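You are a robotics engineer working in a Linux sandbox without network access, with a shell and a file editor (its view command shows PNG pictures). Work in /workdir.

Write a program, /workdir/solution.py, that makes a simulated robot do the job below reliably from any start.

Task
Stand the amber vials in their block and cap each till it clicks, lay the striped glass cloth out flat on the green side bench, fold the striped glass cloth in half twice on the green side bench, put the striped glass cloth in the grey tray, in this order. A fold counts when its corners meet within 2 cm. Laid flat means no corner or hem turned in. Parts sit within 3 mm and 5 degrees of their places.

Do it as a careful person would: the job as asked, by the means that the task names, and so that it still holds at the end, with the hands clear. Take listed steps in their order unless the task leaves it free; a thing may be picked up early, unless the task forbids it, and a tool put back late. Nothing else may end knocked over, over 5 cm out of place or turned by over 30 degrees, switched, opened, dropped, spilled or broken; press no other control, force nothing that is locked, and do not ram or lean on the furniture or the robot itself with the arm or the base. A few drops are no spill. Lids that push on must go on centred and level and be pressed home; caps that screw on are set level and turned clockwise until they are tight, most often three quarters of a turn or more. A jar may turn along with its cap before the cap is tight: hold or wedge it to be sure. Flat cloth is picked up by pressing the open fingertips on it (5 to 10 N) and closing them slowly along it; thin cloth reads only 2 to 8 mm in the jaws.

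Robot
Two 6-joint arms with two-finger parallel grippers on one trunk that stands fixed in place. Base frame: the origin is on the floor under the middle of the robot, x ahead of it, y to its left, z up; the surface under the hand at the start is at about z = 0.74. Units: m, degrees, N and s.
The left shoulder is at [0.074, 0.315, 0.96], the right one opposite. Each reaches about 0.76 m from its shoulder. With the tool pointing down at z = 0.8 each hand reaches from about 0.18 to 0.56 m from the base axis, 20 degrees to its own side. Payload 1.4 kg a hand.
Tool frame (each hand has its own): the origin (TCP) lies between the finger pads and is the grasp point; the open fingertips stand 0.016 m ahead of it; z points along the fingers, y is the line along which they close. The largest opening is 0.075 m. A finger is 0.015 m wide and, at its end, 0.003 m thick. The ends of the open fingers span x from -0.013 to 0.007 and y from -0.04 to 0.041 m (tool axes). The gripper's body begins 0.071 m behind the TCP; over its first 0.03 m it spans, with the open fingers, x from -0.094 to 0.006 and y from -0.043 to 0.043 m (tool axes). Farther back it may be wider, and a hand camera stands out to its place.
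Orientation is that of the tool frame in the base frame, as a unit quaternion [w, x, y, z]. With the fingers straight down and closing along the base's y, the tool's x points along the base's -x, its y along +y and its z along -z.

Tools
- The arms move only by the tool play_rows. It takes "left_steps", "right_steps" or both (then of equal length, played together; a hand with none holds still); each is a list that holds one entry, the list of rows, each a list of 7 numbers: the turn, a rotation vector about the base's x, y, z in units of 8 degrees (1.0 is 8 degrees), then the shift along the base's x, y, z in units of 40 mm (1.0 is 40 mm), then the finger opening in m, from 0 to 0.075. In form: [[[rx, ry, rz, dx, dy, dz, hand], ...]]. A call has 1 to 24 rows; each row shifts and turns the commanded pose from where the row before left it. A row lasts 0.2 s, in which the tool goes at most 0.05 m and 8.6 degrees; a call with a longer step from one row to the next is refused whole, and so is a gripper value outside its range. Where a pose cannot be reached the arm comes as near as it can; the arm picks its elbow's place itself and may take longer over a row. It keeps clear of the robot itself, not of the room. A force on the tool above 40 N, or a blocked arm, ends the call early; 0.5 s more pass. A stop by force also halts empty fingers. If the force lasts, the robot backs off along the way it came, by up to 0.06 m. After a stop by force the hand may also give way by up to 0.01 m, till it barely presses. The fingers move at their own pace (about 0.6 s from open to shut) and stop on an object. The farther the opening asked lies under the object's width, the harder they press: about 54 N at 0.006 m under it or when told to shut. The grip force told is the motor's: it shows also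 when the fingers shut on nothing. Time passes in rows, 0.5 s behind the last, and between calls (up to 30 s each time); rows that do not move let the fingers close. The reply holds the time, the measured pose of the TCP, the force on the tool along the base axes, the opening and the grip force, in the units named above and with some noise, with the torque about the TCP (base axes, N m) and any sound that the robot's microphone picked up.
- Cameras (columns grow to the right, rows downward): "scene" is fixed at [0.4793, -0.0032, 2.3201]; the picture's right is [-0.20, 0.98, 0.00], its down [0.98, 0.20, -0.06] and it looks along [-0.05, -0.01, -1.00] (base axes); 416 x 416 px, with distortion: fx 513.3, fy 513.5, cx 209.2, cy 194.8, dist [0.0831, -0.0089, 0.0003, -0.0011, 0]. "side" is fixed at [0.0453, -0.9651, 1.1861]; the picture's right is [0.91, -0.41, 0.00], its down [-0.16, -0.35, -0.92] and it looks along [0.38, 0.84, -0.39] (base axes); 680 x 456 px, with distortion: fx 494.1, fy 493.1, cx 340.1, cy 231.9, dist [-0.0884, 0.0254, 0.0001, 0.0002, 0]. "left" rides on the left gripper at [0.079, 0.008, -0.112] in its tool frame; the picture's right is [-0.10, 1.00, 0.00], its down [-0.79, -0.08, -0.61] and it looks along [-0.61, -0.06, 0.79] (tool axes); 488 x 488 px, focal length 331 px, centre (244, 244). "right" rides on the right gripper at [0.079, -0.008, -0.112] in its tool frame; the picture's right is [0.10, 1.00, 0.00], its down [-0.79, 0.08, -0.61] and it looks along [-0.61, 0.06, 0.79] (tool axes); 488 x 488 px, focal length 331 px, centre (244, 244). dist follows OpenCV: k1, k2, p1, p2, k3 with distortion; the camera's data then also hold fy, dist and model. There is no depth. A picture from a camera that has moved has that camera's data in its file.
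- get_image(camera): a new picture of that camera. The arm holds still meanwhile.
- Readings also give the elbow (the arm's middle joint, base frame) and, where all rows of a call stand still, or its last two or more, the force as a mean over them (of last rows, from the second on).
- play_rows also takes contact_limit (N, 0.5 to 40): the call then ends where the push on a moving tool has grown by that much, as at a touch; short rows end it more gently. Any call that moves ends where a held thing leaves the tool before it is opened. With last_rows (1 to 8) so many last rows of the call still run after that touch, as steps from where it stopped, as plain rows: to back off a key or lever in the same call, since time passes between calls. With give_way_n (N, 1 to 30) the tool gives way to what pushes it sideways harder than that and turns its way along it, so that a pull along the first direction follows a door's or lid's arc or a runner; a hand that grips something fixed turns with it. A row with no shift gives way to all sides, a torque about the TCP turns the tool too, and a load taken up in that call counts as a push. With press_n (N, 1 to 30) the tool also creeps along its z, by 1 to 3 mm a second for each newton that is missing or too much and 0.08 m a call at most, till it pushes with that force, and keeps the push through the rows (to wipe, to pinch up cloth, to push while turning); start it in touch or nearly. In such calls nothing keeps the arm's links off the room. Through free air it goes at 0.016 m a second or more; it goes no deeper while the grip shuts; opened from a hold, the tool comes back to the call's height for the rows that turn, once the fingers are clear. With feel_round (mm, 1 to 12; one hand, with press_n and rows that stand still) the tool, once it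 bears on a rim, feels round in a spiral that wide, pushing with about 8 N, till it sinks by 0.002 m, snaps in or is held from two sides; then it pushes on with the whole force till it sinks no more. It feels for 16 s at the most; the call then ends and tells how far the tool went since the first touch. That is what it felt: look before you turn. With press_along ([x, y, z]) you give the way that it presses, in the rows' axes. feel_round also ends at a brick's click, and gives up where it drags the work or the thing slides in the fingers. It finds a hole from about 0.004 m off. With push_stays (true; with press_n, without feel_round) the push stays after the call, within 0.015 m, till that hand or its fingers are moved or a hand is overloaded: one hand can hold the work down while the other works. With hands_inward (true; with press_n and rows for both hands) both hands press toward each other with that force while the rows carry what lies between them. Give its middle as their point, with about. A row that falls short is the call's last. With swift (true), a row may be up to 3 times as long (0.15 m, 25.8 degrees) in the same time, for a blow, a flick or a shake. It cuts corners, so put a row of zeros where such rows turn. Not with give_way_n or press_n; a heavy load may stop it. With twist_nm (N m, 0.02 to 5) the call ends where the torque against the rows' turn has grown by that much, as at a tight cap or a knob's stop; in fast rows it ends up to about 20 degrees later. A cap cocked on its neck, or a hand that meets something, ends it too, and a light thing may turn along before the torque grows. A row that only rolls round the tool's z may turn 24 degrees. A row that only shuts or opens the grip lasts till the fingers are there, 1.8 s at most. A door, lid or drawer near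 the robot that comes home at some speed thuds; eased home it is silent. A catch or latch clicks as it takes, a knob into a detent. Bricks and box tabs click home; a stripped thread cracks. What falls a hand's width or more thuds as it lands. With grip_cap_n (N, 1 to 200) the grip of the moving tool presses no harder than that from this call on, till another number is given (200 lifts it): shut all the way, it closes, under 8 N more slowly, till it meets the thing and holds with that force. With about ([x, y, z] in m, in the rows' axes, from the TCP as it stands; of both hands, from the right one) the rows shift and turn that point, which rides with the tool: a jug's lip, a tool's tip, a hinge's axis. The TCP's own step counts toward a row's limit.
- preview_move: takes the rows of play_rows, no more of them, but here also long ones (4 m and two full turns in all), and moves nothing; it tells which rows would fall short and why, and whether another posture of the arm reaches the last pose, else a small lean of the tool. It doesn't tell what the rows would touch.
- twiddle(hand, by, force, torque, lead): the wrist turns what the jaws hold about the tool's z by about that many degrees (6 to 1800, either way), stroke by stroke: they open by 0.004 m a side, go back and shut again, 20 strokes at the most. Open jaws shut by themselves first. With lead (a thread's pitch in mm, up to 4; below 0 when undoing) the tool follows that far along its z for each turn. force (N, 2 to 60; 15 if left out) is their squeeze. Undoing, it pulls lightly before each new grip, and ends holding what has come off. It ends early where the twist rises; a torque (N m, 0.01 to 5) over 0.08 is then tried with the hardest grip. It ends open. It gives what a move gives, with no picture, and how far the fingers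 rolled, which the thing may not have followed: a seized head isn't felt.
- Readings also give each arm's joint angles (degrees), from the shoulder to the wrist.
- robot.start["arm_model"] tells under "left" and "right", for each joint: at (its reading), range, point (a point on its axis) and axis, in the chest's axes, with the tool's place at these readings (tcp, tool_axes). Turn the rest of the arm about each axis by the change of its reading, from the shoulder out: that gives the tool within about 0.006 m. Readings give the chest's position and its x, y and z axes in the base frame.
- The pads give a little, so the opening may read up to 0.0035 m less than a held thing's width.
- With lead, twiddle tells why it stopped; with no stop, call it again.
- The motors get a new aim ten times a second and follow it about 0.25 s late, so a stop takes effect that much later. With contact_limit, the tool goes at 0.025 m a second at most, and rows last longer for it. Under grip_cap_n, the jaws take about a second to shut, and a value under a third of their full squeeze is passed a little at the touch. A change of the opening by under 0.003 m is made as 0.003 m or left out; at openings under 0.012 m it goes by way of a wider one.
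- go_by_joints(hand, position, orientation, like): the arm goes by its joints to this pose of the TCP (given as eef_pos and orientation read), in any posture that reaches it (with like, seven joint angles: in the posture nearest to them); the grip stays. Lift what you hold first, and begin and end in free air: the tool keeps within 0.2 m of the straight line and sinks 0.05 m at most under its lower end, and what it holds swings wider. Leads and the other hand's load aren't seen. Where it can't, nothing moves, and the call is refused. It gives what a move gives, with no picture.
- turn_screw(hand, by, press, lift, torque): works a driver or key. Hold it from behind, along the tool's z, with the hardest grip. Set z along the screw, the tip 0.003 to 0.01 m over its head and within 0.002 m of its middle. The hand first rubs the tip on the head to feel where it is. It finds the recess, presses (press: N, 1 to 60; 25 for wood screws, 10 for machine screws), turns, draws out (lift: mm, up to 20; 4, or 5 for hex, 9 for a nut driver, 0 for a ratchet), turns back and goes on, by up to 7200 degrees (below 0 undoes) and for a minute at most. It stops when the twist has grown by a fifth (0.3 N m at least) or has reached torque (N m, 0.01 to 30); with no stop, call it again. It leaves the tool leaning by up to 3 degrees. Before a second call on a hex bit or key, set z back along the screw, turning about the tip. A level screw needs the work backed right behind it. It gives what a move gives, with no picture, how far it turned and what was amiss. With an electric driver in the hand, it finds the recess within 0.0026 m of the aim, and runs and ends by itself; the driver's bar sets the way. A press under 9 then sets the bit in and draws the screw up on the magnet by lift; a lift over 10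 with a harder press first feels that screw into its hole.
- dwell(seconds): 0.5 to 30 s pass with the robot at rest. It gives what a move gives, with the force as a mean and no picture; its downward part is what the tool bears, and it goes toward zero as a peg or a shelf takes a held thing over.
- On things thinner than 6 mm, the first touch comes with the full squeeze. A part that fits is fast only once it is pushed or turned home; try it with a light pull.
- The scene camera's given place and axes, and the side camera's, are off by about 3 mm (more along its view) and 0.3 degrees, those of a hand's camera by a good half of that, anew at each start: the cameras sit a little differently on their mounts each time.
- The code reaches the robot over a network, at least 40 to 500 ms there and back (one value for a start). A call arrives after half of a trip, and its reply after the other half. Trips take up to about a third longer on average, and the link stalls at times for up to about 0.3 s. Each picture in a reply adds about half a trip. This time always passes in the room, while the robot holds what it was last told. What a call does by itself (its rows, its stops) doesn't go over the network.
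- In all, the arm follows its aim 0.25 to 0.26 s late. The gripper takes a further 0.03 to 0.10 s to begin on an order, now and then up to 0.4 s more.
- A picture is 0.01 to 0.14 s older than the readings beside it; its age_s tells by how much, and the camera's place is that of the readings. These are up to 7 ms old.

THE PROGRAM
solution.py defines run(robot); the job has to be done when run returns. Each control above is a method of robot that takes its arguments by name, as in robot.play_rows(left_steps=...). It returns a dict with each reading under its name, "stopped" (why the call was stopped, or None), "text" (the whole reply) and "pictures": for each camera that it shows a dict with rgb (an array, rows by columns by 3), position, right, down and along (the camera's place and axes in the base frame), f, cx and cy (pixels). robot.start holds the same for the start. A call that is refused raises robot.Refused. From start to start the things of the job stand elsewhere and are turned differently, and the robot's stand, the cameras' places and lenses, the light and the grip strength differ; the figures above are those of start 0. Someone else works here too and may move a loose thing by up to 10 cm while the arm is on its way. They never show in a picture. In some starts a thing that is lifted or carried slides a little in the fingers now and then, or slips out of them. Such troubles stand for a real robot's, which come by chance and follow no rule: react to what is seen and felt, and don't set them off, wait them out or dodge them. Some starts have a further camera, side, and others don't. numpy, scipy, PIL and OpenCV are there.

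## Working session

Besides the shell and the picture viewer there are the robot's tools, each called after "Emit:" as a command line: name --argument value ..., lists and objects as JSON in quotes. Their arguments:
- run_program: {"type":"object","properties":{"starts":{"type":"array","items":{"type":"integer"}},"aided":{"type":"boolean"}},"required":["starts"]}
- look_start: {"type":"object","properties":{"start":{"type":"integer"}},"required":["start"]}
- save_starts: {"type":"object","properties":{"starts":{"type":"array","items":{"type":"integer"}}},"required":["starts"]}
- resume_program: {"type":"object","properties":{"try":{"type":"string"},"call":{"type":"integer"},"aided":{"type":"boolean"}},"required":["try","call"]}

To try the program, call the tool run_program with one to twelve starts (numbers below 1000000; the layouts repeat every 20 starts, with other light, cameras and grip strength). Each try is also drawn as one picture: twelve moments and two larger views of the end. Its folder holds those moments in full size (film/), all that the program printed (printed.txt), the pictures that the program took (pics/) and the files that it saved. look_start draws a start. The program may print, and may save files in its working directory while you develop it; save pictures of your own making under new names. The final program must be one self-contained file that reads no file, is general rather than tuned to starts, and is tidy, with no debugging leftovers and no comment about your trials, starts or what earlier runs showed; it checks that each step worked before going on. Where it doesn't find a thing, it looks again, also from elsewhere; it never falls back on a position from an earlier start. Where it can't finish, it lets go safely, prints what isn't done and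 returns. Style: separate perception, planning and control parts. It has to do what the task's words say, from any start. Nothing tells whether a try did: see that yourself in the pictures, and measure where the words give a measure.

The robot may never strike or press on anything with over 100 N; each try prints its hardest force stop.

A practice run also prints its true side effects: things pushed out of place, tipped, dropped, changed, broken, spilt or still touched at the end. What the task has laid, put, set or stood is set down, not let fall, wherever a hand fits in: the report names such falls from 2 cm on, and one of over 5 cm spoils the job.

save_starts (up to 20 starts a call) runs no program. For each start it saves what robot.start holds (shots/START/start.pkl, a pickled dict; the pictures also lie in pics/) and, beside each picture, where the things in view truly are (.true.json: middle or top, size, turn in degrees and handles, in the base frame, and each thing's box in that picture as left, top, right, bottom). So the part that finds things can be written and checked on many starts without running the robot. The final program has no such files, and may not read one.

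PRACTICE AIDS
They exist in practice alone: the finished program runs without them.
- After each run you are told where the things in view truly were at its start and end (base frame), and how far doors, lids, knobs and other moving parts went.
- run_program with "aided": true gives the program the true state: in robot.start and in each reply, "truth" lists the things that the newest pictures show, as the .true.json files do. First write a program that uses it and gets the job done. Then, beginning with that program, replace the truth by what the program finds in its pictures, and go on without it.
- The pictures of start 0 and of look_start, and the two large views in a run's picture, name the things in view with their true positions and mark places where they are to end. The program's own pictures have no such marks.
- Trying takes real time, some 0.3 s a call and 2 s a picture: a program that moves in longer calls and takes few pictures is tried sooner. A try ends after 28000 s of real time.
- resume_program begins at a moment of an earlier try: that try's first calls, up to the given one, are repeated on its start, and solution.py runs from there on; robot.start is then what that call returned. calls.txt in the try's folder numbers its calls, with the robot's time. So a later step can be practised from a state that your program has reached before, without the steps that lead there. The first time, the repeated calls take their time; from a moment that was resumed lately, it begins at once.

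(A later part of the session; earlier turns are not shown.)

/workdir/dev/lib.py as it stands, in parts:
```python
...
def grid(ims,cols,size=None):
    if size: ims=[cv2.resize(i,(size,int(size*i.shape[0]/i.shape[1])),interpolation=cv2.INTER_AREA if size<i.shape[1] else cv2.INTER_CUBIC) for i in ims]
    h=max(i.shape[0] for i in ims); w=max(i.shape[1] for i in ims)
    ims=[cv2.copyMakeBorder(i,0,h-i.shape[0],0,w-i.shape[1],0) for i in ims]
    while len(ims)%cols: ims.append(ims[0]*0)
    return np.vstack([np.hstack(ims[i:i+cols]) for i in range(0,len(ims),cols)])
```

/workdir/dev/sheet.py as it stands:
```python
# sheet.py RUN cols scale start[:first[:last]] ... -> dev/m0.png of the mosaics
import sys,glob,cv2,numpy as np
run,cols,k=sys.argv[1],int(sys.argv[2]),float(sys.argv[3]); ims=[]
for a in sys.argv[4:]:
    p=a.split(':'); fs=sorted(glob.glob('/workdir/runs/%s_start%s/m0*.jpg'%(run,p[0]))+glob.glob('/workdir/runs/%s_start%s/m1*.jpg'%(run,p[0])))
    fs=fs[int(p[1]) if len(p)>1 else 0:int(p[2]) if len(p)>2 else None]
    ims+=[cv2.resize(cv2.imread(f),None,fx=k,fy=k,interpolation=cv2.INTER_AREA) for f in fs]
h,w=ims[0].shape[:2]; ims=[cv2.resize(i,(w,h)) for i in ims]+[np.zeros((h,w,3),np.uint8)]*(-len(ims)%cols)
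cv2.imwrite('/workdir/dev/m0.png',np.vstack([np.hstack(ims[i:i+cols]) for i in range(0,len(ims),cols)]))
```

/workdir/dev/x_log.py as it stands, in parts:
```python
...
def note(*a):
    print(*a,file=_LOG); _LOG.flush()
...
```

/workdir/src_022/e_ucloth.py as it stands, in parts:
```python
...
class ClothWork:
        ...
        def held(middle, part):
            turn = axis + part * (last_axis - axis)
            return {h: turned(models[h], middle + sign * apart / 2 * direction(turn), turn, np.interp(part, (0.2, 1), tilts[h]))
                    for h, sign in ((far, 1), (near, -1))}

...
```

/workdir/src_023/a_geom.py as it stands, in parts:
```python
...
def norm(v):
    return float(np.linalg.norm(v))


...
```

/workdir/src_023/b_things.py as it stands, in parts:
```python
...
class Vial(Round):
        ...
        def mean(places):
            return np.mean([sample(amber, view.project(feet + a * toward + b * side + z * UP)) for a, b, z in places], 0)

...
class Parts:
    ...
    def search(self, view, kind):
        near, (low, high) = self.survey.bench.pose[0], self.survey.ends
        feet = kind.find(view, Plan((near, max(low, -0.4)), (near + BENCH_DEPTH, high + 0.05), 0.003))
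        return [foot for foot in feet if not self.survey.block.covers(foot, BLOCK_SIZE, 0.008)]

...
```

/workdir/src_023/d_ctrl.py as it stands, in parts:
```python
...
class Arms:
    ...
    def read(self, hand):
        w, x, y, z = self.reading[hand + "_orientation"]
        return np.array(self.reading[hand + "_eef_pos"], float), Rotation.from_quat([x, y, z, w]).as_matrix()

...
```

View /workdir/dev/m0.png

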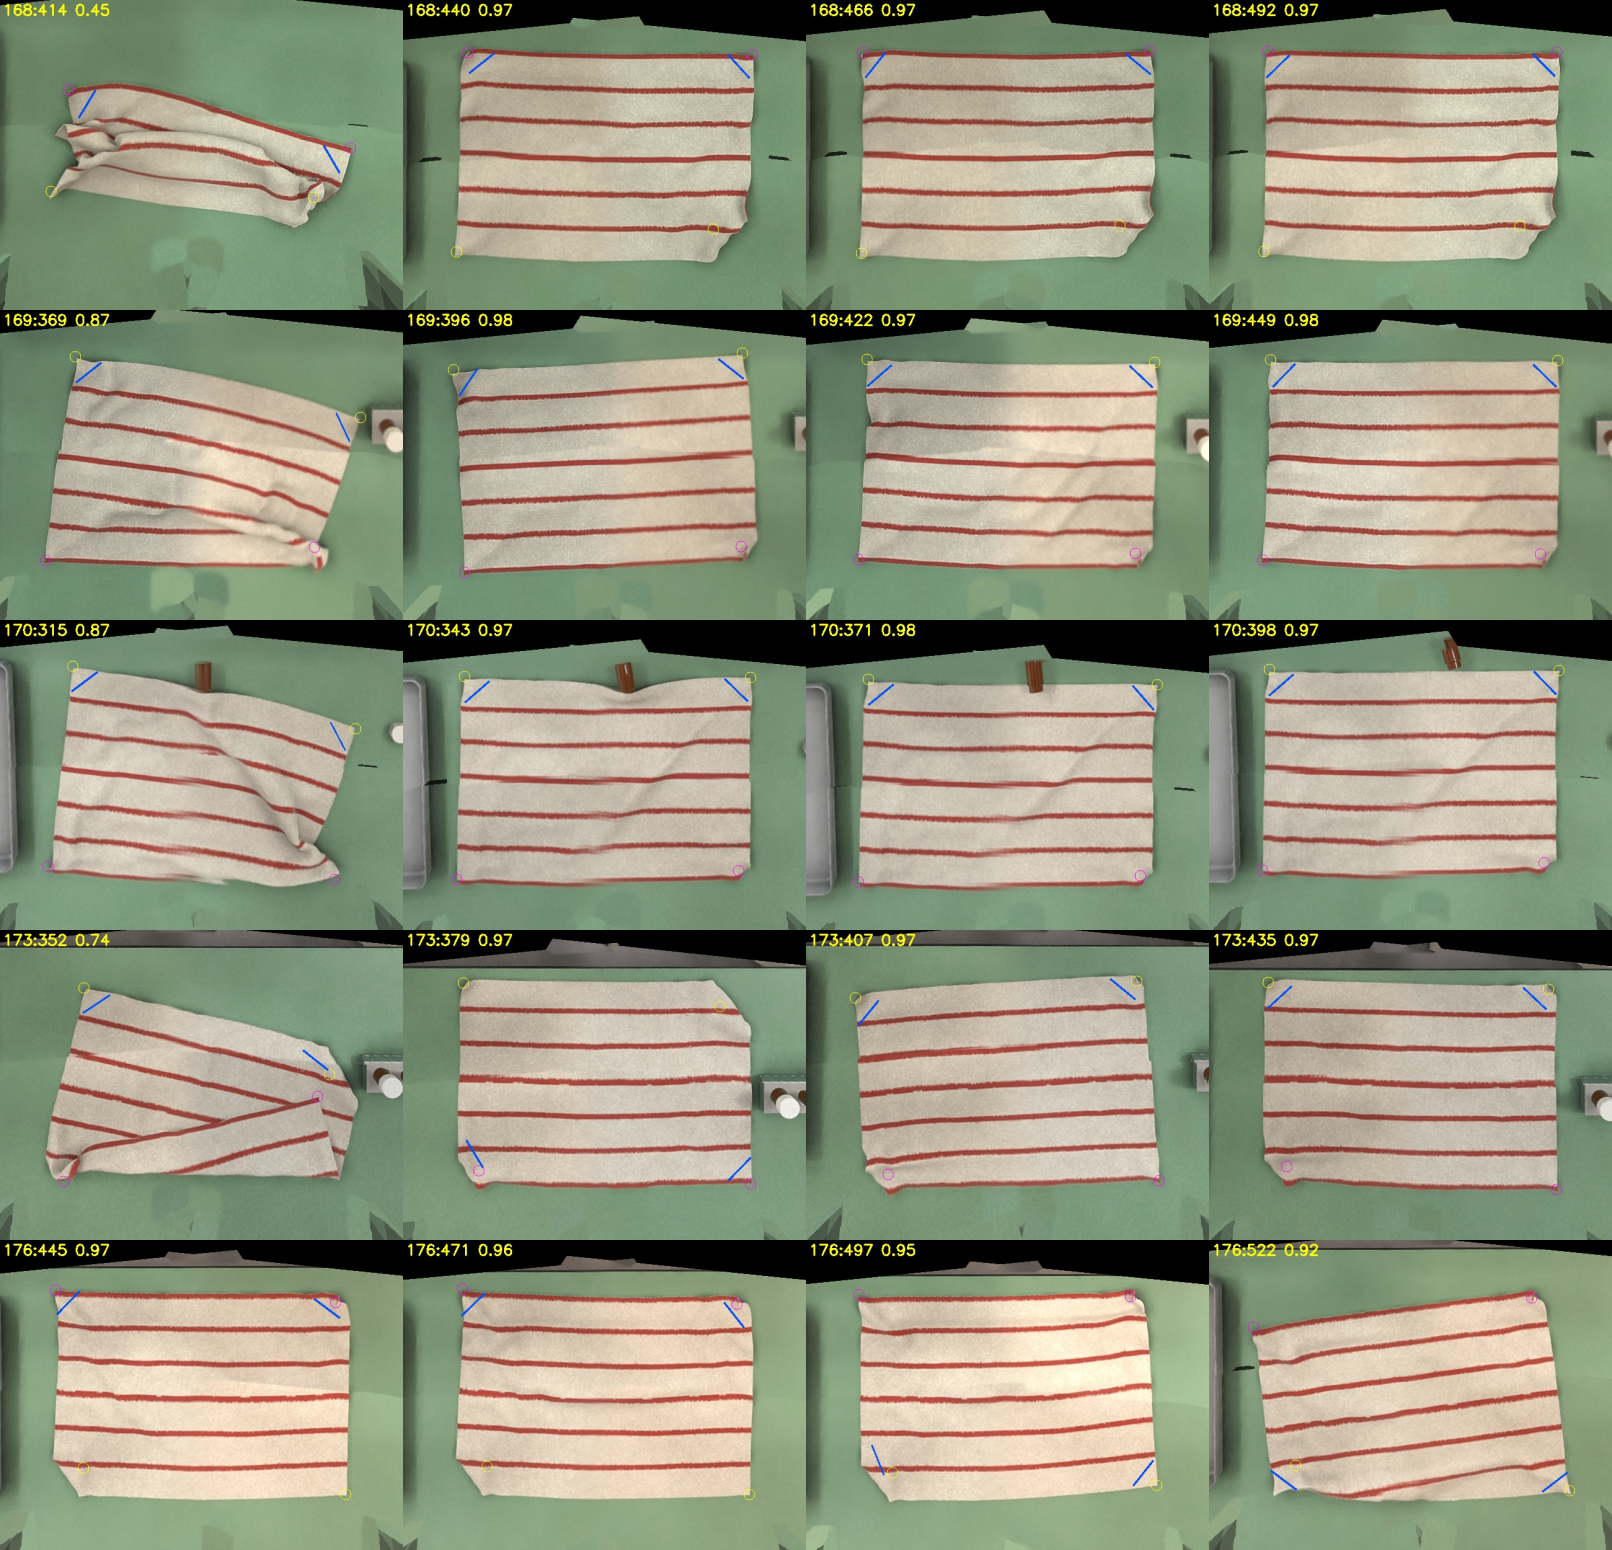

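```bash
cd /workdir; cat > dev/zoom.py <<'EOF'
# zoom.py RUN cols half_mm start:n:corner ...   corner crops from the mosaics
import sys,glob,cv2,numpy as np,pickle
run,cols,half=sys.argv[1],int(sys.argv[2]),int(sys.argv[3]); ims=[]
for a in sys.argv[4:]:
    s,n,c=a.split(':'); im=cv2.imread('/workdir/runs/%s_start%s/m%04d.jpg'%(run,s,int(n)))
    x={'l':100,'r':545}[c[1]]; y={'t':95,'b':405}[c[0]]
    im=cv2.copyMakeBorder(im,half,half,half,half,cv2.BORDER_CONSTANT)[y:y+2*half,x:x+2*half]; im=cv2.resize(im,(390,390),interpolation=cv2.INTER_CUBIC); cv2.putText(im,a,(4,20),0,.7,(0,255,255),2); ims.append(im)
ims+=[np.zeros_like(ims[0])]*(-len(ims)%cols)
cv2.imwrite('/workdir/dev/m0.png',np.vstack([np.hstack(ims[i:i+cols]) for i in range(0,len(ims),cols)]))
EOF
python3 dev/zoom.py 023 4 65 168:440:br 168:466:br 169:369:br 169:396:br 169:422:br 170:315:br 170:343:br 173:379:bl 173:407:bl 176:445:bl 176:445:tr 176:497:tr
```

```text
(no output)
```

View /workdir/dev/m0.png

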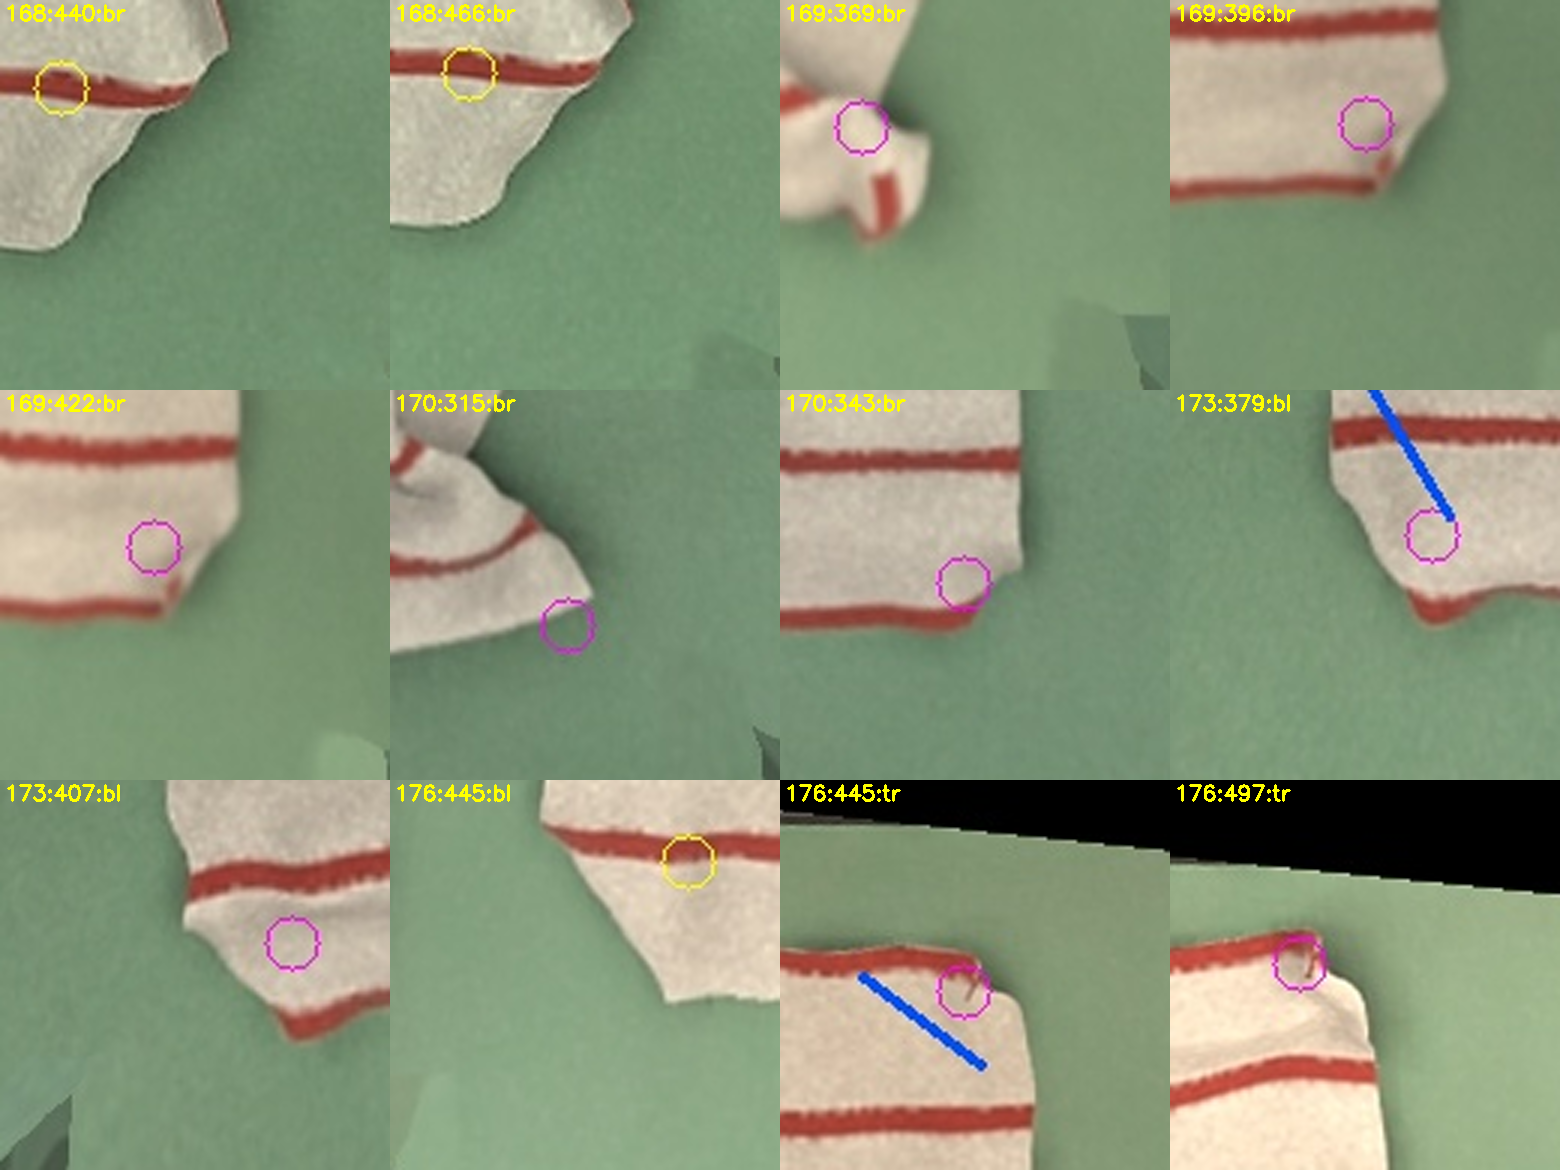

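```bash
cd /workdir; python3 dev/sheet.py 023 5 .5 166:0:5 168:0:5 169:0:5 170:1:6 173:0:5 176:2:7; for s in 166 168 169 170 173 176; do echo $s $(grep -h "lifted" runs/023_start$s/note.txt | head -7 | sed 's/  lifted//; s/[()'"'"' ]//g'| tr '\n' '|'); done
```

```text
166 r,0.002|l,0.002r,0.0024|l,0.002r,0.0024|l,0.0031r,0.002|l,0.002r,0.0014|l,0.0024r,0.0031|l,0.002r,0.0014|
168 l,0.0014|l,0.0027r,0.0018|l,0.0056r,0.0024|l,0.0027r,0.002|l,0.0025r,0.002|l,0.0027r,0.002|l,0.0025r,0.002|
169 r,0.003|l,0.002r,0.0023|l,0.0036r,0.0023|l,0.0023r,0.0017|l,0.0023r,0.0023|l,0.0023r,0.002|l,0.0023r,0.002|
170 l,0.0|l,0.0028|l,0.0031r,0.0019|l,0.0031r,0.003|l,0.0023r,0.0019|l,0.0023r,0.0019|l,0.0023r,0.0019|
173 r,0.0014|l,0.0036r,0.0032|l,0.0018r,0.0022|l,0.0022r,0.0018|l,0.0018r,0.0025|l,0.0022r,0.0022|l,0.0022r,0.0025|
176 l,0.0018|l,0.0021r,0.0024|l,0.0036r,0.0018|l,0.003r,0.0024|l,0.0036r,0.0033|l,0.0018r,0.0024|l,0.0021r,0.0024|
```

View /workdir/dev/m0.png

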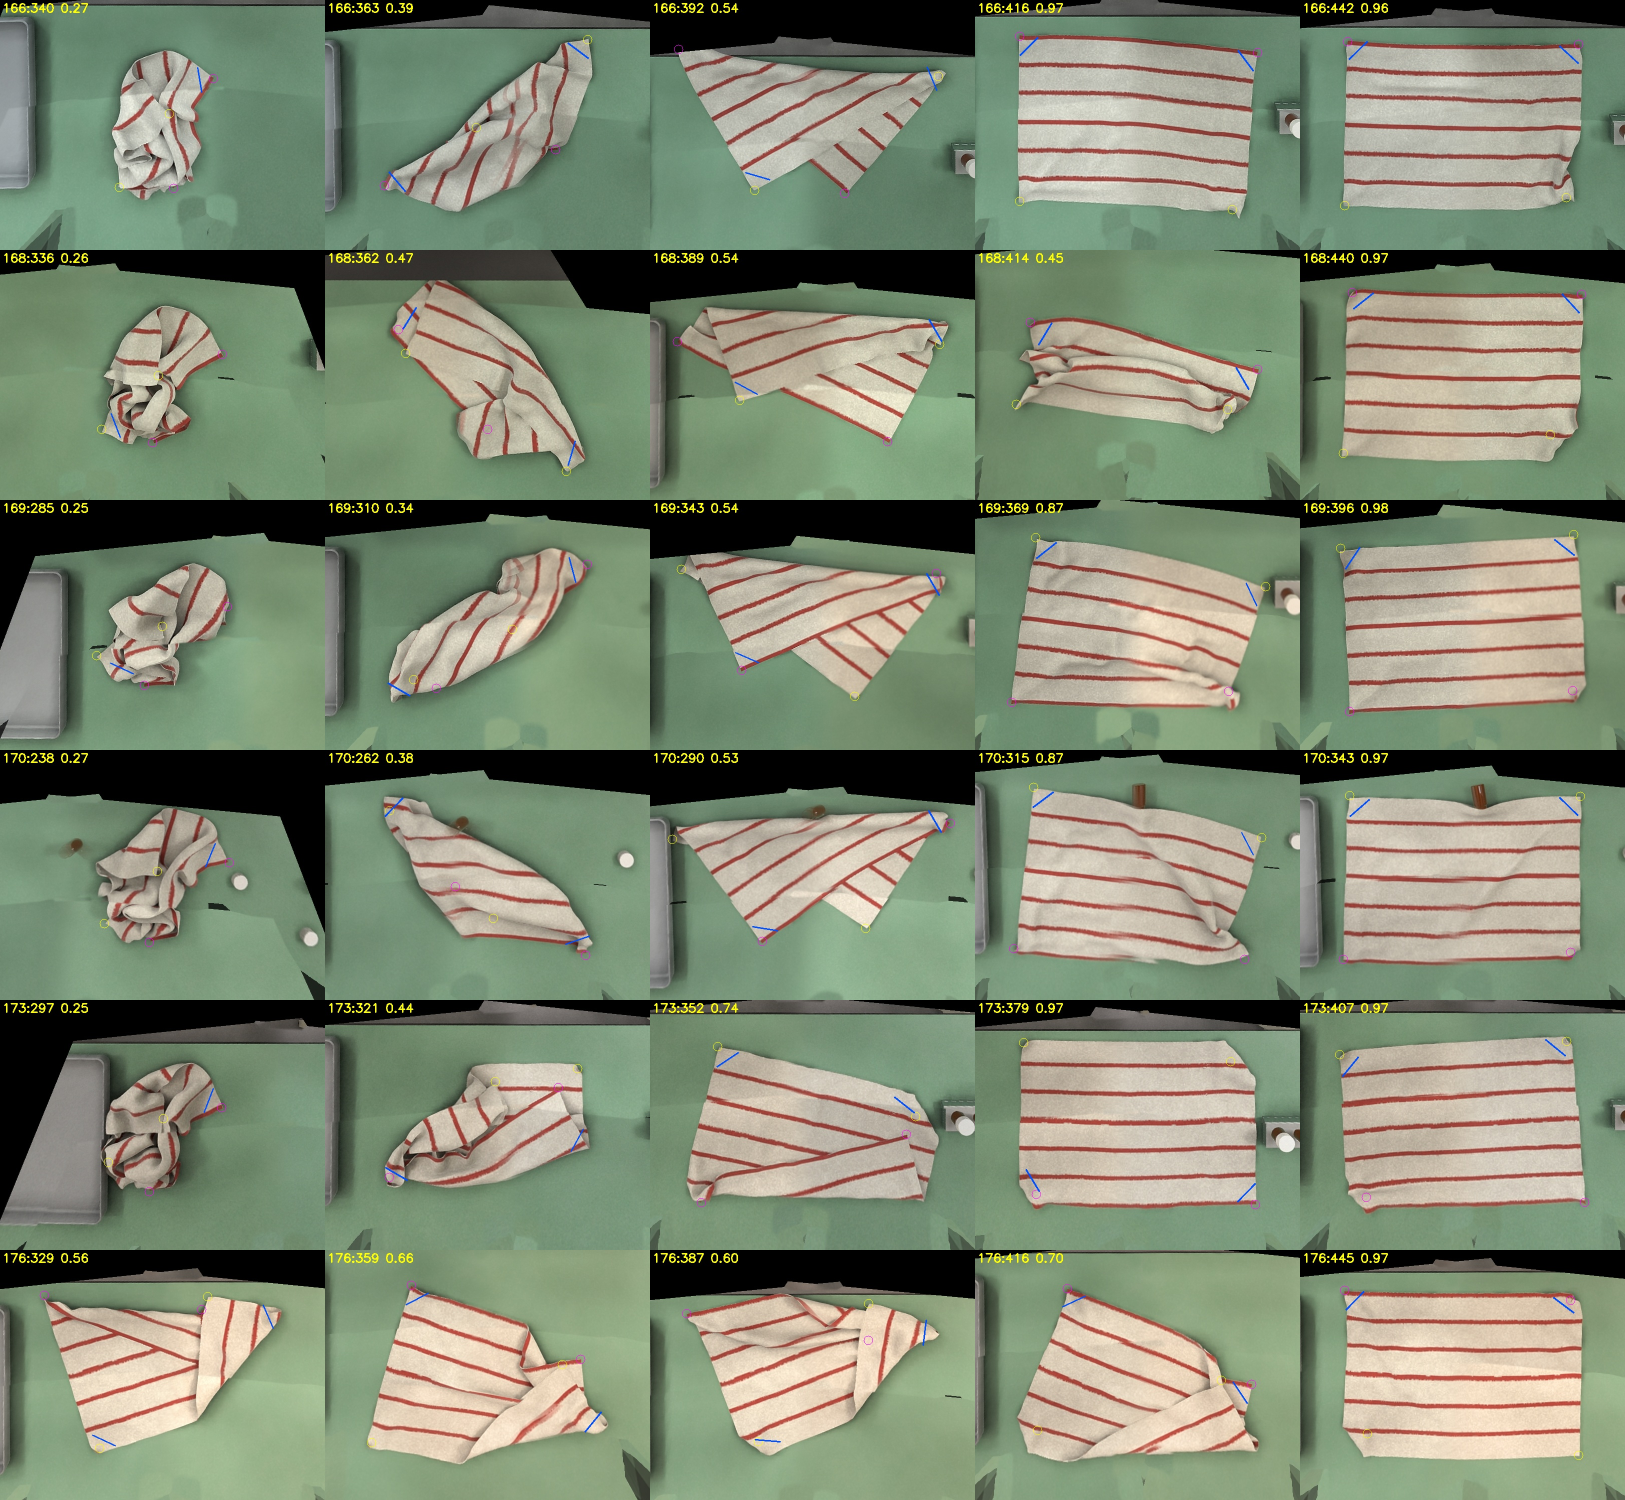

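```bash
cd /workdir; cat > dev/t_ear.py <<'EOF'
import re,sys,glob,numpy as np
def C(l): return np.array(eval(re.search(r'\[\[.*\]\]',l).group(0)),float)
def inset(c):
    d=lambda i,j:np.linalg.norm((c[i]-c[j])[:2]); s={0:1,1:0,2:3,3:2}; l={0:3,3:0,1:2,2:1}; g={0:2,2:0,1:3,3:1}
    return np.array([min(581-d(i,g[i]),1.4*(332-d(i,s[i]))+8,1.4*(472-d(i,l[i]))+8) for i in range(4)])
for run in sys.argv[1:]:
  for d in sorted(glob.glob('/workdir/runs/%s_start*'%run)):
    L=open(d+'/note.txt',errors='ignore').read().split('\n'); S=[]; act=None
    for i,l in enumerate(L):
        if l.startswith('T look') and '[[' in l: S.append(dict(c=C(l),n=l.split()[3],a=0,act='',op='',bad=''))
        elif S and l.startswith('Q '): S[-1]['a']=float(l.split()[1])
        elif S and l.startswith('V '): v=eval(l.split(' ',2)[2]); S[-1]['act']=l.split()[1][0]+{1:'<',-1:'>',0:''}[v['side']]
        elif S and l.startswith('  lifted'): S[-1]['op']=[round(float(x)*1e3,1) for x in re.findall(r'0\.\d+',l)]
        elif S and l.startswith('TROUBLE'): S[-1]['bad']='!'
    out=[]
    for a,b in zip(S,S[1:]):
        if a['a']>.9 and b['a']>.9 and a['act'].startswith('e') and not a['bad']:
            ia,ib=inset(a['c']),inset(b['c']); x=a['c'][:,0]; held=(x<np.median(x))==(a['act']=='e<')
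            for k in range(4):
                if max(ia[k],ib[k])>22: out.append('#%s c%d %s %d>%d'%(a['n'],k,'HELD%.1f'%a['op'][int(a['c'][k,1]<a['c'][:,1].mean())] if held[k] else 'free'+a['act'][1],ia[k],ib[k]))
    if out: print(d[-12:],'; '.join(out))
EOF
python3 dev/t_ear.py 022 023; python3 - <<'EOF'
import pickle,numpy as np
L=pickle.load(open('/workdir/runs/023_start169/log.pkl','rb'))
for i in range(343,370):
    n,k,r=L[i]
    if n=='play_rows': print(i,[ (h[0],[row[6] for row in k[h+'_steps'][0]][-1],r[h+'_opening'],r[h+'_gripper_force']) for h in ('left','right') if h+'_steps' in k])
EOF
```

```text
022_start140 #122 c3 free> 82>80; #150 c3 free> 80>87; #177 c3 free> 87>17
022_start141 #169 c3 free< 29>21; #196 c3 free< 21>31; #223 c3 free< 31>29; #250 c3 free< 29>20; #276 c3 free< 20>25; #302 c3 free< 25>22; #328 c3 free< 22>26; #433 c1 free> 20>23
022_start142 #126 c0 free< 5>54; #126 c3 free< 85>23; #153 c0 free< 54>5; #153 c3 free< 23>24; #341 c3 free< 51>33; #367 c3 free< 33>32; #393 c3 free< 32>37
022_start143 #425 c0 HELD2.2 24>5; #425 c1 free< 23>13; #425 c2 free< 24>5; #425 c3 HELD2.0 23>12
022_start145 #247 c1 HELD1.8 34>12; #247 c2 HELD2.9 45>36; #247 c3 free< 20>25; #274 c2 free> 36>12; #274 c3 HELD1.9 25>23
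022_start146 #383 c3 free> 24>24
022_start149 #340 c1 free< 23>20; #366 c1 free< 20>30; #410 c1 HELD2.6 26>19
022_start153 #195 c1 free< 37>18; #195 c3 HELD1.9 17>23; #223 c1 HELD1.9 18>27; #223 c3 free> 23>15; #251 c1 free< 27>21; #277 c1 HELD2.2 21>35; #304 c1 free< 35>25; #331 c1 free< 25>31; #359 c1 free< 31>18; #359 c3 HELD2.6 20>28
023_start162 #716 c1 HELD1.9 27>21; #716 c3 free< 34>12
023_start166 #416 c1 free< 27>41; #442 c1 free< 41>26; #470 c1 HELD2.4 26>33; #498 c1 free< 33>28; #526 c1 HELD3.1 28>26; #803 c1 HELD2.0 30>29
023_start168 #440 c1 free< 69>70; #440 c3 HELD2.0 22>19; #466 c1 free< 70>71; #492 c1 free< 71>77; #518 c1 free< 77>72; #545 c1 free< 72>75; #572 c1 free< 75>73; #598 c1 free< 73>74
023_start169 #396 c3 free< 35>39; #422 c3 free< 39>34; #449 c3 free< 34>37; #475 c3 free< 37>37; #502 c3 free< 37>37; #528 c3 free< 37>34; #554 c1 HELD2.0 19>23; #554 c3 free< 34>41
023_start170 #343 c3 free< 31>31; #371 c3 free< 31>32; #398 c3 free< 32>32; #426 c3 free< 32>31; #453 c3 free< 31>33; #479 c3 free< 33>33; #505 c3 free< 33>34
023_start171 #639 c1 free< 33>17
023_start173 #379 c1 free> 66>19; #379 c3 HELD1.8 47>56; #407 c3 free< 56>54; #435 c1 HELD2.2 20>22; #435 c3 free< 54>46; #463 c1 HELD2.2 22>22; #463 c3 free< 46>55; #489 c1 HELD1.8 22>22; #489 c3 free< 55>54; #515 c1 HELD2.2 22>25; #515 c3 free< 54>50; #542 c1 HELD1.8 25>21; #542 c3 free< 50>49; #725 c1 HELD1.8 20>25; #725 c3 free< 42>35; #751 c1 HELD2.2 25>19; #751 c3 free< 35>34; #777 c3 HELD2.2 34>41; #805 c1 HELD2.2 15>27; #805 c3 free< 41>40
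023_start176 #445 c1 free< 66>67; #445 c3 HELD2.1 35>42; #471 c1 free< 67>63; #471 c3 HELD2.1 42>43; #497 c1 HELD1.8 63>47; #497 c3 free> 43>29
023_start178 #353 c3 free< 62>9
343 [('l', 0.075, 0.0749, 0.1)]
344 [('l', 0.045, 0.0449, 0.1), ('r', 0.045, 0.0446, 0.1)]
345 [('l', 0.045, 0.0449, 0.1), ('r', 0.045, 0.0446, 0.1)]
346 [('l', 0.045, 0.0449, 0.0), ('r', 0.045, 0.0446, 0.3)]
347 [('l', 0.045, 0.0449, 0.2), ('r', 0.045, 0.0446, 0.1)]
348 [('l', 0.0, 0.0053, 6.1), ('r', 0.0, 0.0023, 52.1)]
349 [('l', 0.0, 0.0036, 51.9), ('r', 0.0, 0.0023, 52.0)]
350 [('l', 0.0, 0.0036, 52.1), ('r', 0.0, 0.0023, 51.9)]
351 [('l', 0.0, 0.0036, 51.9), ('r', 0.0, 0.0023, 51.4)]
352 [('l', 0.0, 0.0036, 52.0), ('r', 0.0, 0.0023, 51.6)]
353 [('l', 0.0, 0.0036, 51.9), ('r', 0.0, 0.0023, 51.6)]
354 [('l', 0.0, 0.0036, 52.0), ('r', 0.0, 0.0023, 52.2)]
355 [('l', 0.0, 0.0036, 52.1), ('r', 0.0, 0.0023, 52.4)]
356 [('l', 0.0, 0.0036, 51.8), ('r', 0.0, 0.0023, 51.9)]
357 [('l', 0.0, 0.0036, 52.3), ('r', 0.0, 0.0023, 51.9)]
358 [('l', 0.0, 0.0036, 52.1), ('r', 0.0, 0.0023, 52.0)]
359 [('l', 0.0, 0.0036, 51.4), ('r', 0.0, 0.0023, 52.1)]
360 [('l', 0.045, 0.0446, 0.0), ('r', 0.045, 0.0449, 0.0)]
361 [('l', 0.045, 0.0449, 0.0), ('r', 0.045, 0.0452, 0.1)]
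362 [('l', 0.075, 0.0749, 0.1), ('r', 0.075, 0.0749, 0.0)]
363 [('l', 0.075, 0.0749, 0.1), ('r', 0.075, 0.0749, 0.1)]
366 [('l', 0.075, 0.0749, 0.1), ('r', 0.075, 0.0749, 0.1)]
367 [('l', 0.075, 0.0749, 0.0), ('r', 0.075, 0.0749, 0.0)]
```

```bash
cd /workdir; cat > dev/pick.py <<'EOF'
# pick.py RUN cols scale x0 x1 y0 y1 start:n ... -> crops of mosaics
import sys,glob,cv2,numpy as np
run,cols,k=sys.argv[1],int(sys.argv[2]),float(sys.argv[3]); x0,x1,y0,y1=map(int,sys.argv[4:8]); ims=[]
for a in sys.argv[8:]:
    s,n=a.split(':'); im=cv2.imread('/workdir/runs/%s_start%s/m%04d.jpg'%(run,s,int(n)))[y0:y1,x0:x1]
    im=cv2.resize(im,None,fx=k,fy=k,interpolation=cv2.INTER_AREA if k<1 else cv2.INTER_CUBIC); cv2.putText(im,a,(4,16),0,.55,(0,255,255),2); ims.append(im)
ims+=[np.zeros_like(ims[0])]*(-len(ims)%cols)
cv2.imwrite('/workdir/dev/m0.png',np.vstack([np.hstack(ims[i:i+cols]) for i in range(0,len(ims),cols)]))
EOF
python3 dev/pick.py 023 3 1 55 595 130 370 162:465 162:788 163:503 166:576 166:854 168:877 171:712 173:866 178:474 162:492 162:820 163:530 166:603 166:883 178:500
```

```text
(no output)
```

View /workdir/dev/m0.png

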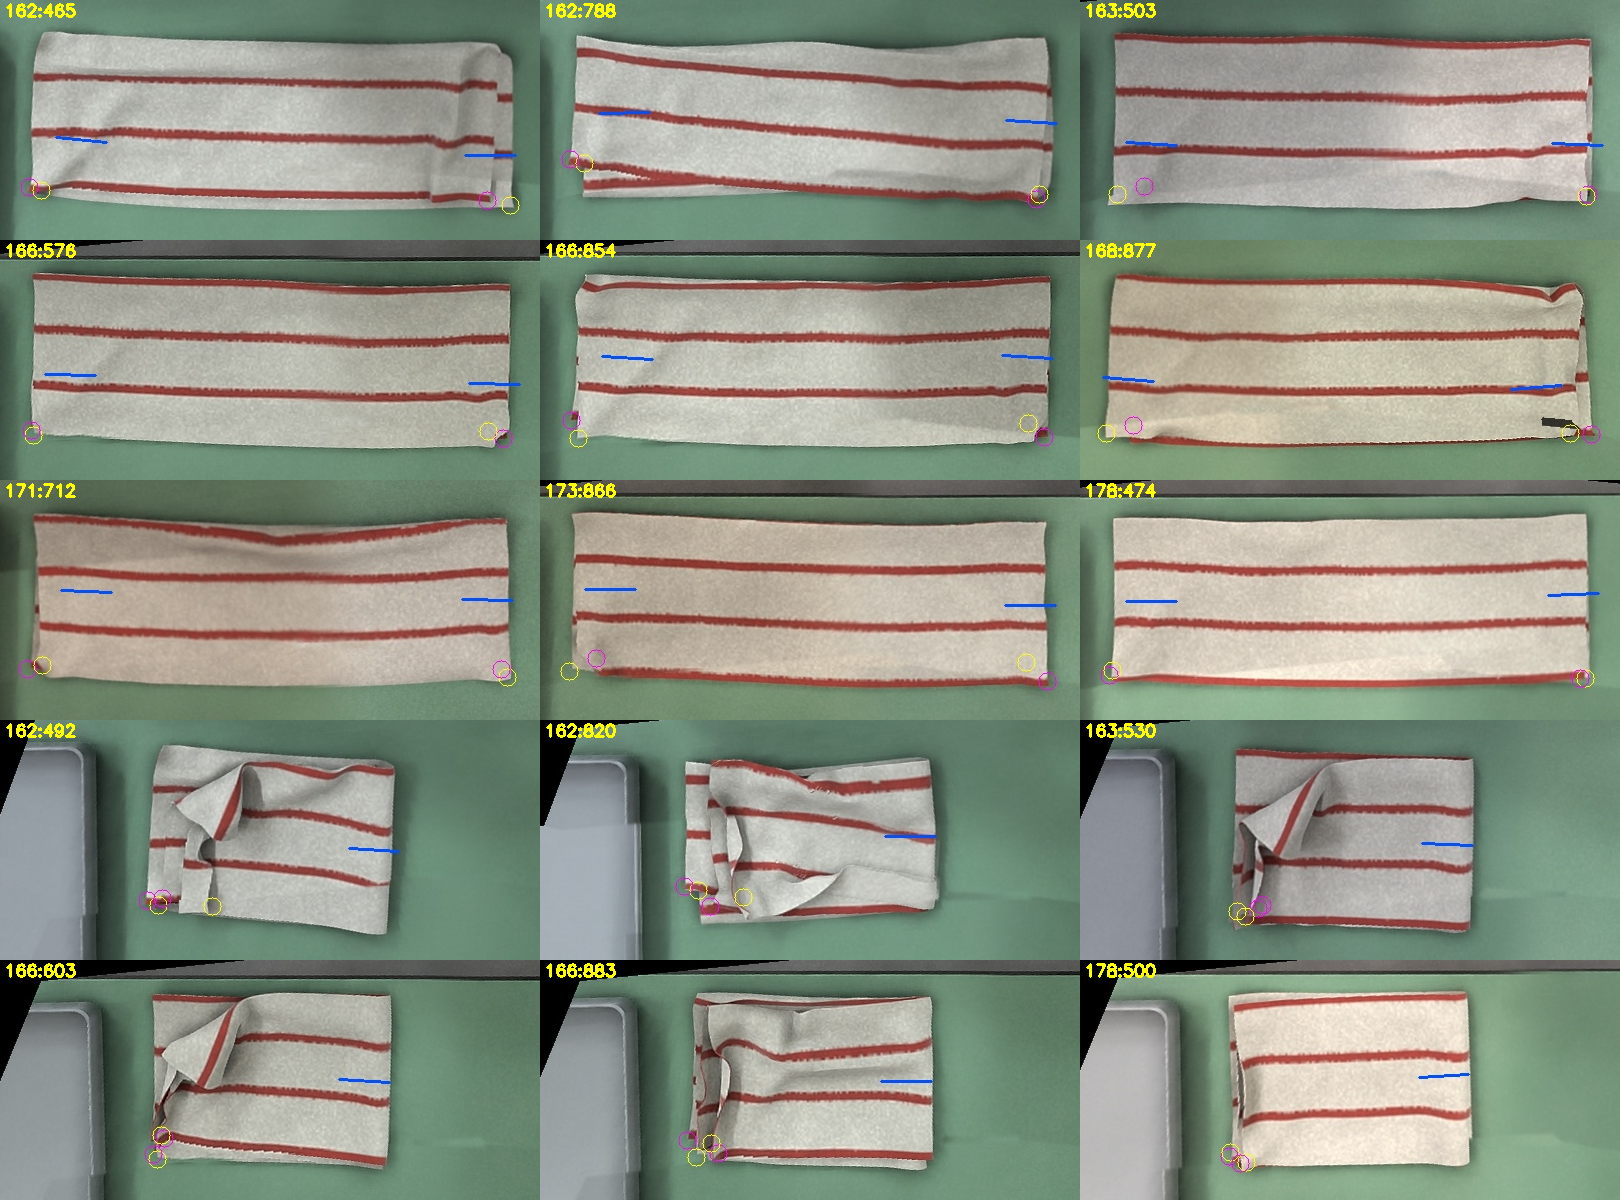

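```bash
cd /workdir; sed -n 28,60p dev/rp.py; cat > solution.py <<'EOF'
import time,os
def run(robot):
    t=time.time(); robot.dwell(seconds=10); print(os.getcwd(), round(t%10000), round(time.time()%10000), robot.start['t'], os.path.exists('/workdir/dev/rp.py'), list(robot.start['pictures']))
EOF
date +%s | tail -c5; sed -n 28,34p runs/023_start178/calls.txt | cut -c1-150
```

```text
    R=Fake(d); f=d+'/W.pkl'
    W=Workplace(R)
    if os.path.exists(f) and not fresh:
        W.arms.robot=None; st=pickle.load(open(f,'rb')); W.__dict__.update(st); W.arms.robot=R
    else:
        W.calibrate(); W.arms.robot=None; pickle.dump(W.__dict__,open(f,'wb')); W.arms.robot=R
    return W,R
def dots(im,px,col,r=1):
    for q in px: cv2.circle(im,tuple(int(round(a)) for a in np.clip(q,-99,1999)),r,col,-1)
6842
28 43.1 s play_rows
29 43.5 s get_image
30 45.2 s play_rows
31 46.3 s play_rows
32 47.9 s play_rows
33 48.3 s get_image
34 49.6 s play_rows
```

Emit:
resume_program --try "023_start178" --call 30 --aided true

```text
start 178: the program ran to its end; ended at 56 s after 1 calls; force stops 0; side effects: none; picture: runs/024_start178/film.png
truly, at the start (base frame, m): amber vial middle [0.415, 0.571, 0.766], turned -3.0 degrees; amber vial middle [0.334, 0.459, 0.766], turned 7.0 degrees; amber vial middle [0.418, 0.4, 0.766], turned 104.0 degrees; amber vial middle [0.485, 0.53, 0.766], turned -175.0 degrees; white snap cap middle [0.326, 0.281, 0.746], turned -18.0 degrees; white snap cap middle [0.351, 0.355, 0.746], turned 41.0 degrees; white snap cap middle [0.385, 0.458, 0.746], turned -88.0 degrees; white snap cap middle [0.616, 0.37, 0.746], turned 100.0 degrees; striped glass cloth middle [0.52, 0.01, 0.762], its own corners [[0.621, 0.027, 0.741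], [0.6, -0.076, 0.746], [0.477, 0.024, 0.754], [0.429, 0.136, 0.745]], 27% lying open; green side bench top [0.592, 0.01, 0.74], turned -90.0 degrees; grey tray top [0.558, -0.298, 0.744], turned -90.0 degrees; long vial block middle [0.492, 0.38, 0.751], turned -90.0 degrees
truly, at the end (base frame, m): amber vial middle [0.415, 0.571, 0.766], turned -3.0 degrees; amber vial middle [0.334, 0.459, 0.766], turned 7.0 degrees; amber vial middle [0.418, 0.4, 0.766], turned 104.0 degrees; amber vial middle [0.485, 0.53, 0.766], turned -175.0 degrees; white snap cap middle [0.326, 0.281, 0.746], turned -18.0 degrees; white snap cap middle [0.351, 0.355, 0.746], turned 41.0 degrees; white snap cap middle [0.385, 0.458, 0.746], turned -88.0 degrees; white snap cap middle [0.616, 0.37, 0.746], turned 100.0 degrees; striped glass cloth middle [0.52, 0.01, 0.762], its own corners [[0.621, 0.027, 0.741], [0.6, -0.076, 0.746], [0.477, 0.024, 0.754], [0.429, 0.136, 0.745]], 27% lying open; green side bench top [0.592, 0.01, 0.74], turned -90.0 degrees; grey tray top [0.558, -0.298, 0.744], turned -90.0 degrees; long vial block middle [0.492, 0.38, 0.751], turned -90.0 degrees
/workdir/runs/024_start178 6982 6987 45.2 True []
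```

Emit:
resume_program --try "023_start169" --call 30 --aided true

```text
start 169: the program ran to its end; ended at 47 s after 1 calls; force stops 0; side effects: none; picture: runs/025_start169/film.png
truly, at the start (base frame, m): amber vial middle [0.523, 0.394, 0.766], turned 145.0 degrees; amber vial middle [0.408, 0.372, 0.766], turned 6.0 degrees; amber vial middle [0.633, 0.032, 0.766], turned 15.0 degrees; amber vial middle [0.244, 0.224, 0.766], turned 166.0 degrees; white snap cap middle [0.333, 0.451, 0.746], turned 93.0 degrees; white snap cap middle [0.492, 0.165, 0.746], turned 51.0 degrees; white snap cap middle [0.295, 0.215, 0.746], turned -14.0 degrees; white snap cap middle [0.605, 0.186, 0.746], turned -94.0 degrees; striped glass cloth middle [0.403, -0.215, 0.763], its own corners [[0.511, -0.236, 0.741], [0.452, -0.331, 0.741], [0.393, -0.2, 0.781], [0.354, -0.07, 0.741]], 25% lying open; green side bench top [0.492, -0.14, 0.74], turned -90.0 degrees; grey tray top [0.505, -0.545, 0.744], turned -94.0 degrees; long vial block middle [0.392, 0.23, 0.751], turned -90.0 degrees
truly, at the end (base frame, m): amber vial middle [0.523, 0.394, 0.766], turned 145.0 degrees; amber vial middle [0.408, 0.372, 0.766], turned 6.0 degrees; amber vial middle [0.633, 0.032, 0.766], turned 15.0 degrees; amber vial middle [0.244, 0.224, 0.766], turned 166.0 degrees; white snap cap middle [0.333, 0.451, 0.746], turned 93.0 degrees; white snap cap middle [0.492, 0.165, 0.746], turned 51.0 degrees; white snap cap middle [0.295, 0.215, 0.746], turned -14.0 degrees; white snap cap middle [0.605, 0.186, 0.746], turned -94.0 degrees; striped glass cloth middle [0.403, -0.215, 0.763], its own corners [[0.511, -0.236, 0.741], [0.452, -0.331, 0.741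], [0.393, -0.2, 0.781], [0.354, -0.07, 0.741]], 25% lying open; green side bench top [0.492, -0.14, 0.74], turned -90.0 degrees; grey tray top [0.505, -0.545, 0.744], turned -94.0 degrees; long vial block middle [0.392, 0.23, 0.751], turned -90.0 degrees; grey tray middle [0.505, -0.545, 0.755], turned -94.0 degrees
/workdir/runs/025_start169 7087 7093 36.4 True ['left']
```

```bash
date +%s | tail -c5
```

```text
7102
```

```bash
cd /workdir; ls runs/023_start178/s0* runs/023_start166/s0[56]* runs/023_start163/s0* | xargs -n1 basename | tr '\n' ' '; cat > dev/grid.py <<'EOF'
# grid.py cols size file... -> dev/m0.png
import sys,cv2,numpy as np,os
cols,size=int(sys.argv[1]),int(sys.argv[2]); ims=[]
for f in sys.argv[3:]:
    im=cv2.imread(f)
    if im.shape[0]!=im.shape[1]: im=im[60:420,200:560]
    im=cv2.resize(im,(size,size),interpolation=cv2.INTER_AREA if size<im.shape[0] else cv2.INTER_CUBIC); cv2.putText(im,f.split('start')[-1][:-4],(4,16),0,.5,(0,255,255),1); ims.append(im)
ims+=[np.zeros_like(ims[0])]*(-len(ims)%cols)
cv2.imwrite('/workdir/dev/m0.png',np.vstack([np.hstack(ims[i:i+cols]) for i in range(0,len(ims),cols)]))
EOF
python3 dev/grid.py 4 400 $(ls runs/023_start178/s0*right*) $(ls runs/023_start166/s0[56]*right*)
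```

```text
ls: cannot access 'runs/023_start178/s0*': No such file or directory
ls: cannot access 'runs/023_start166/s0[56]*': No such file or directory
ls: cannot access 'runs/023_start163/s0*': No such file or directory
basename: missing operand
Try 'basename --help' for more information.
ls: cannot access 'runs/023_start178/s0*right*': No such file or directory
ls: cannot access 'runs/023_start166/s0[56]*right*': No such file or directory
Traceback (most recent call last):
  File "/workdir/dev/grid.py", line 8, in <module>
    ims+=[np.zeros_like(ims[0])]*(-len(ims)%cols)
                        ~~~^^^
IndexError: list index out of range
```

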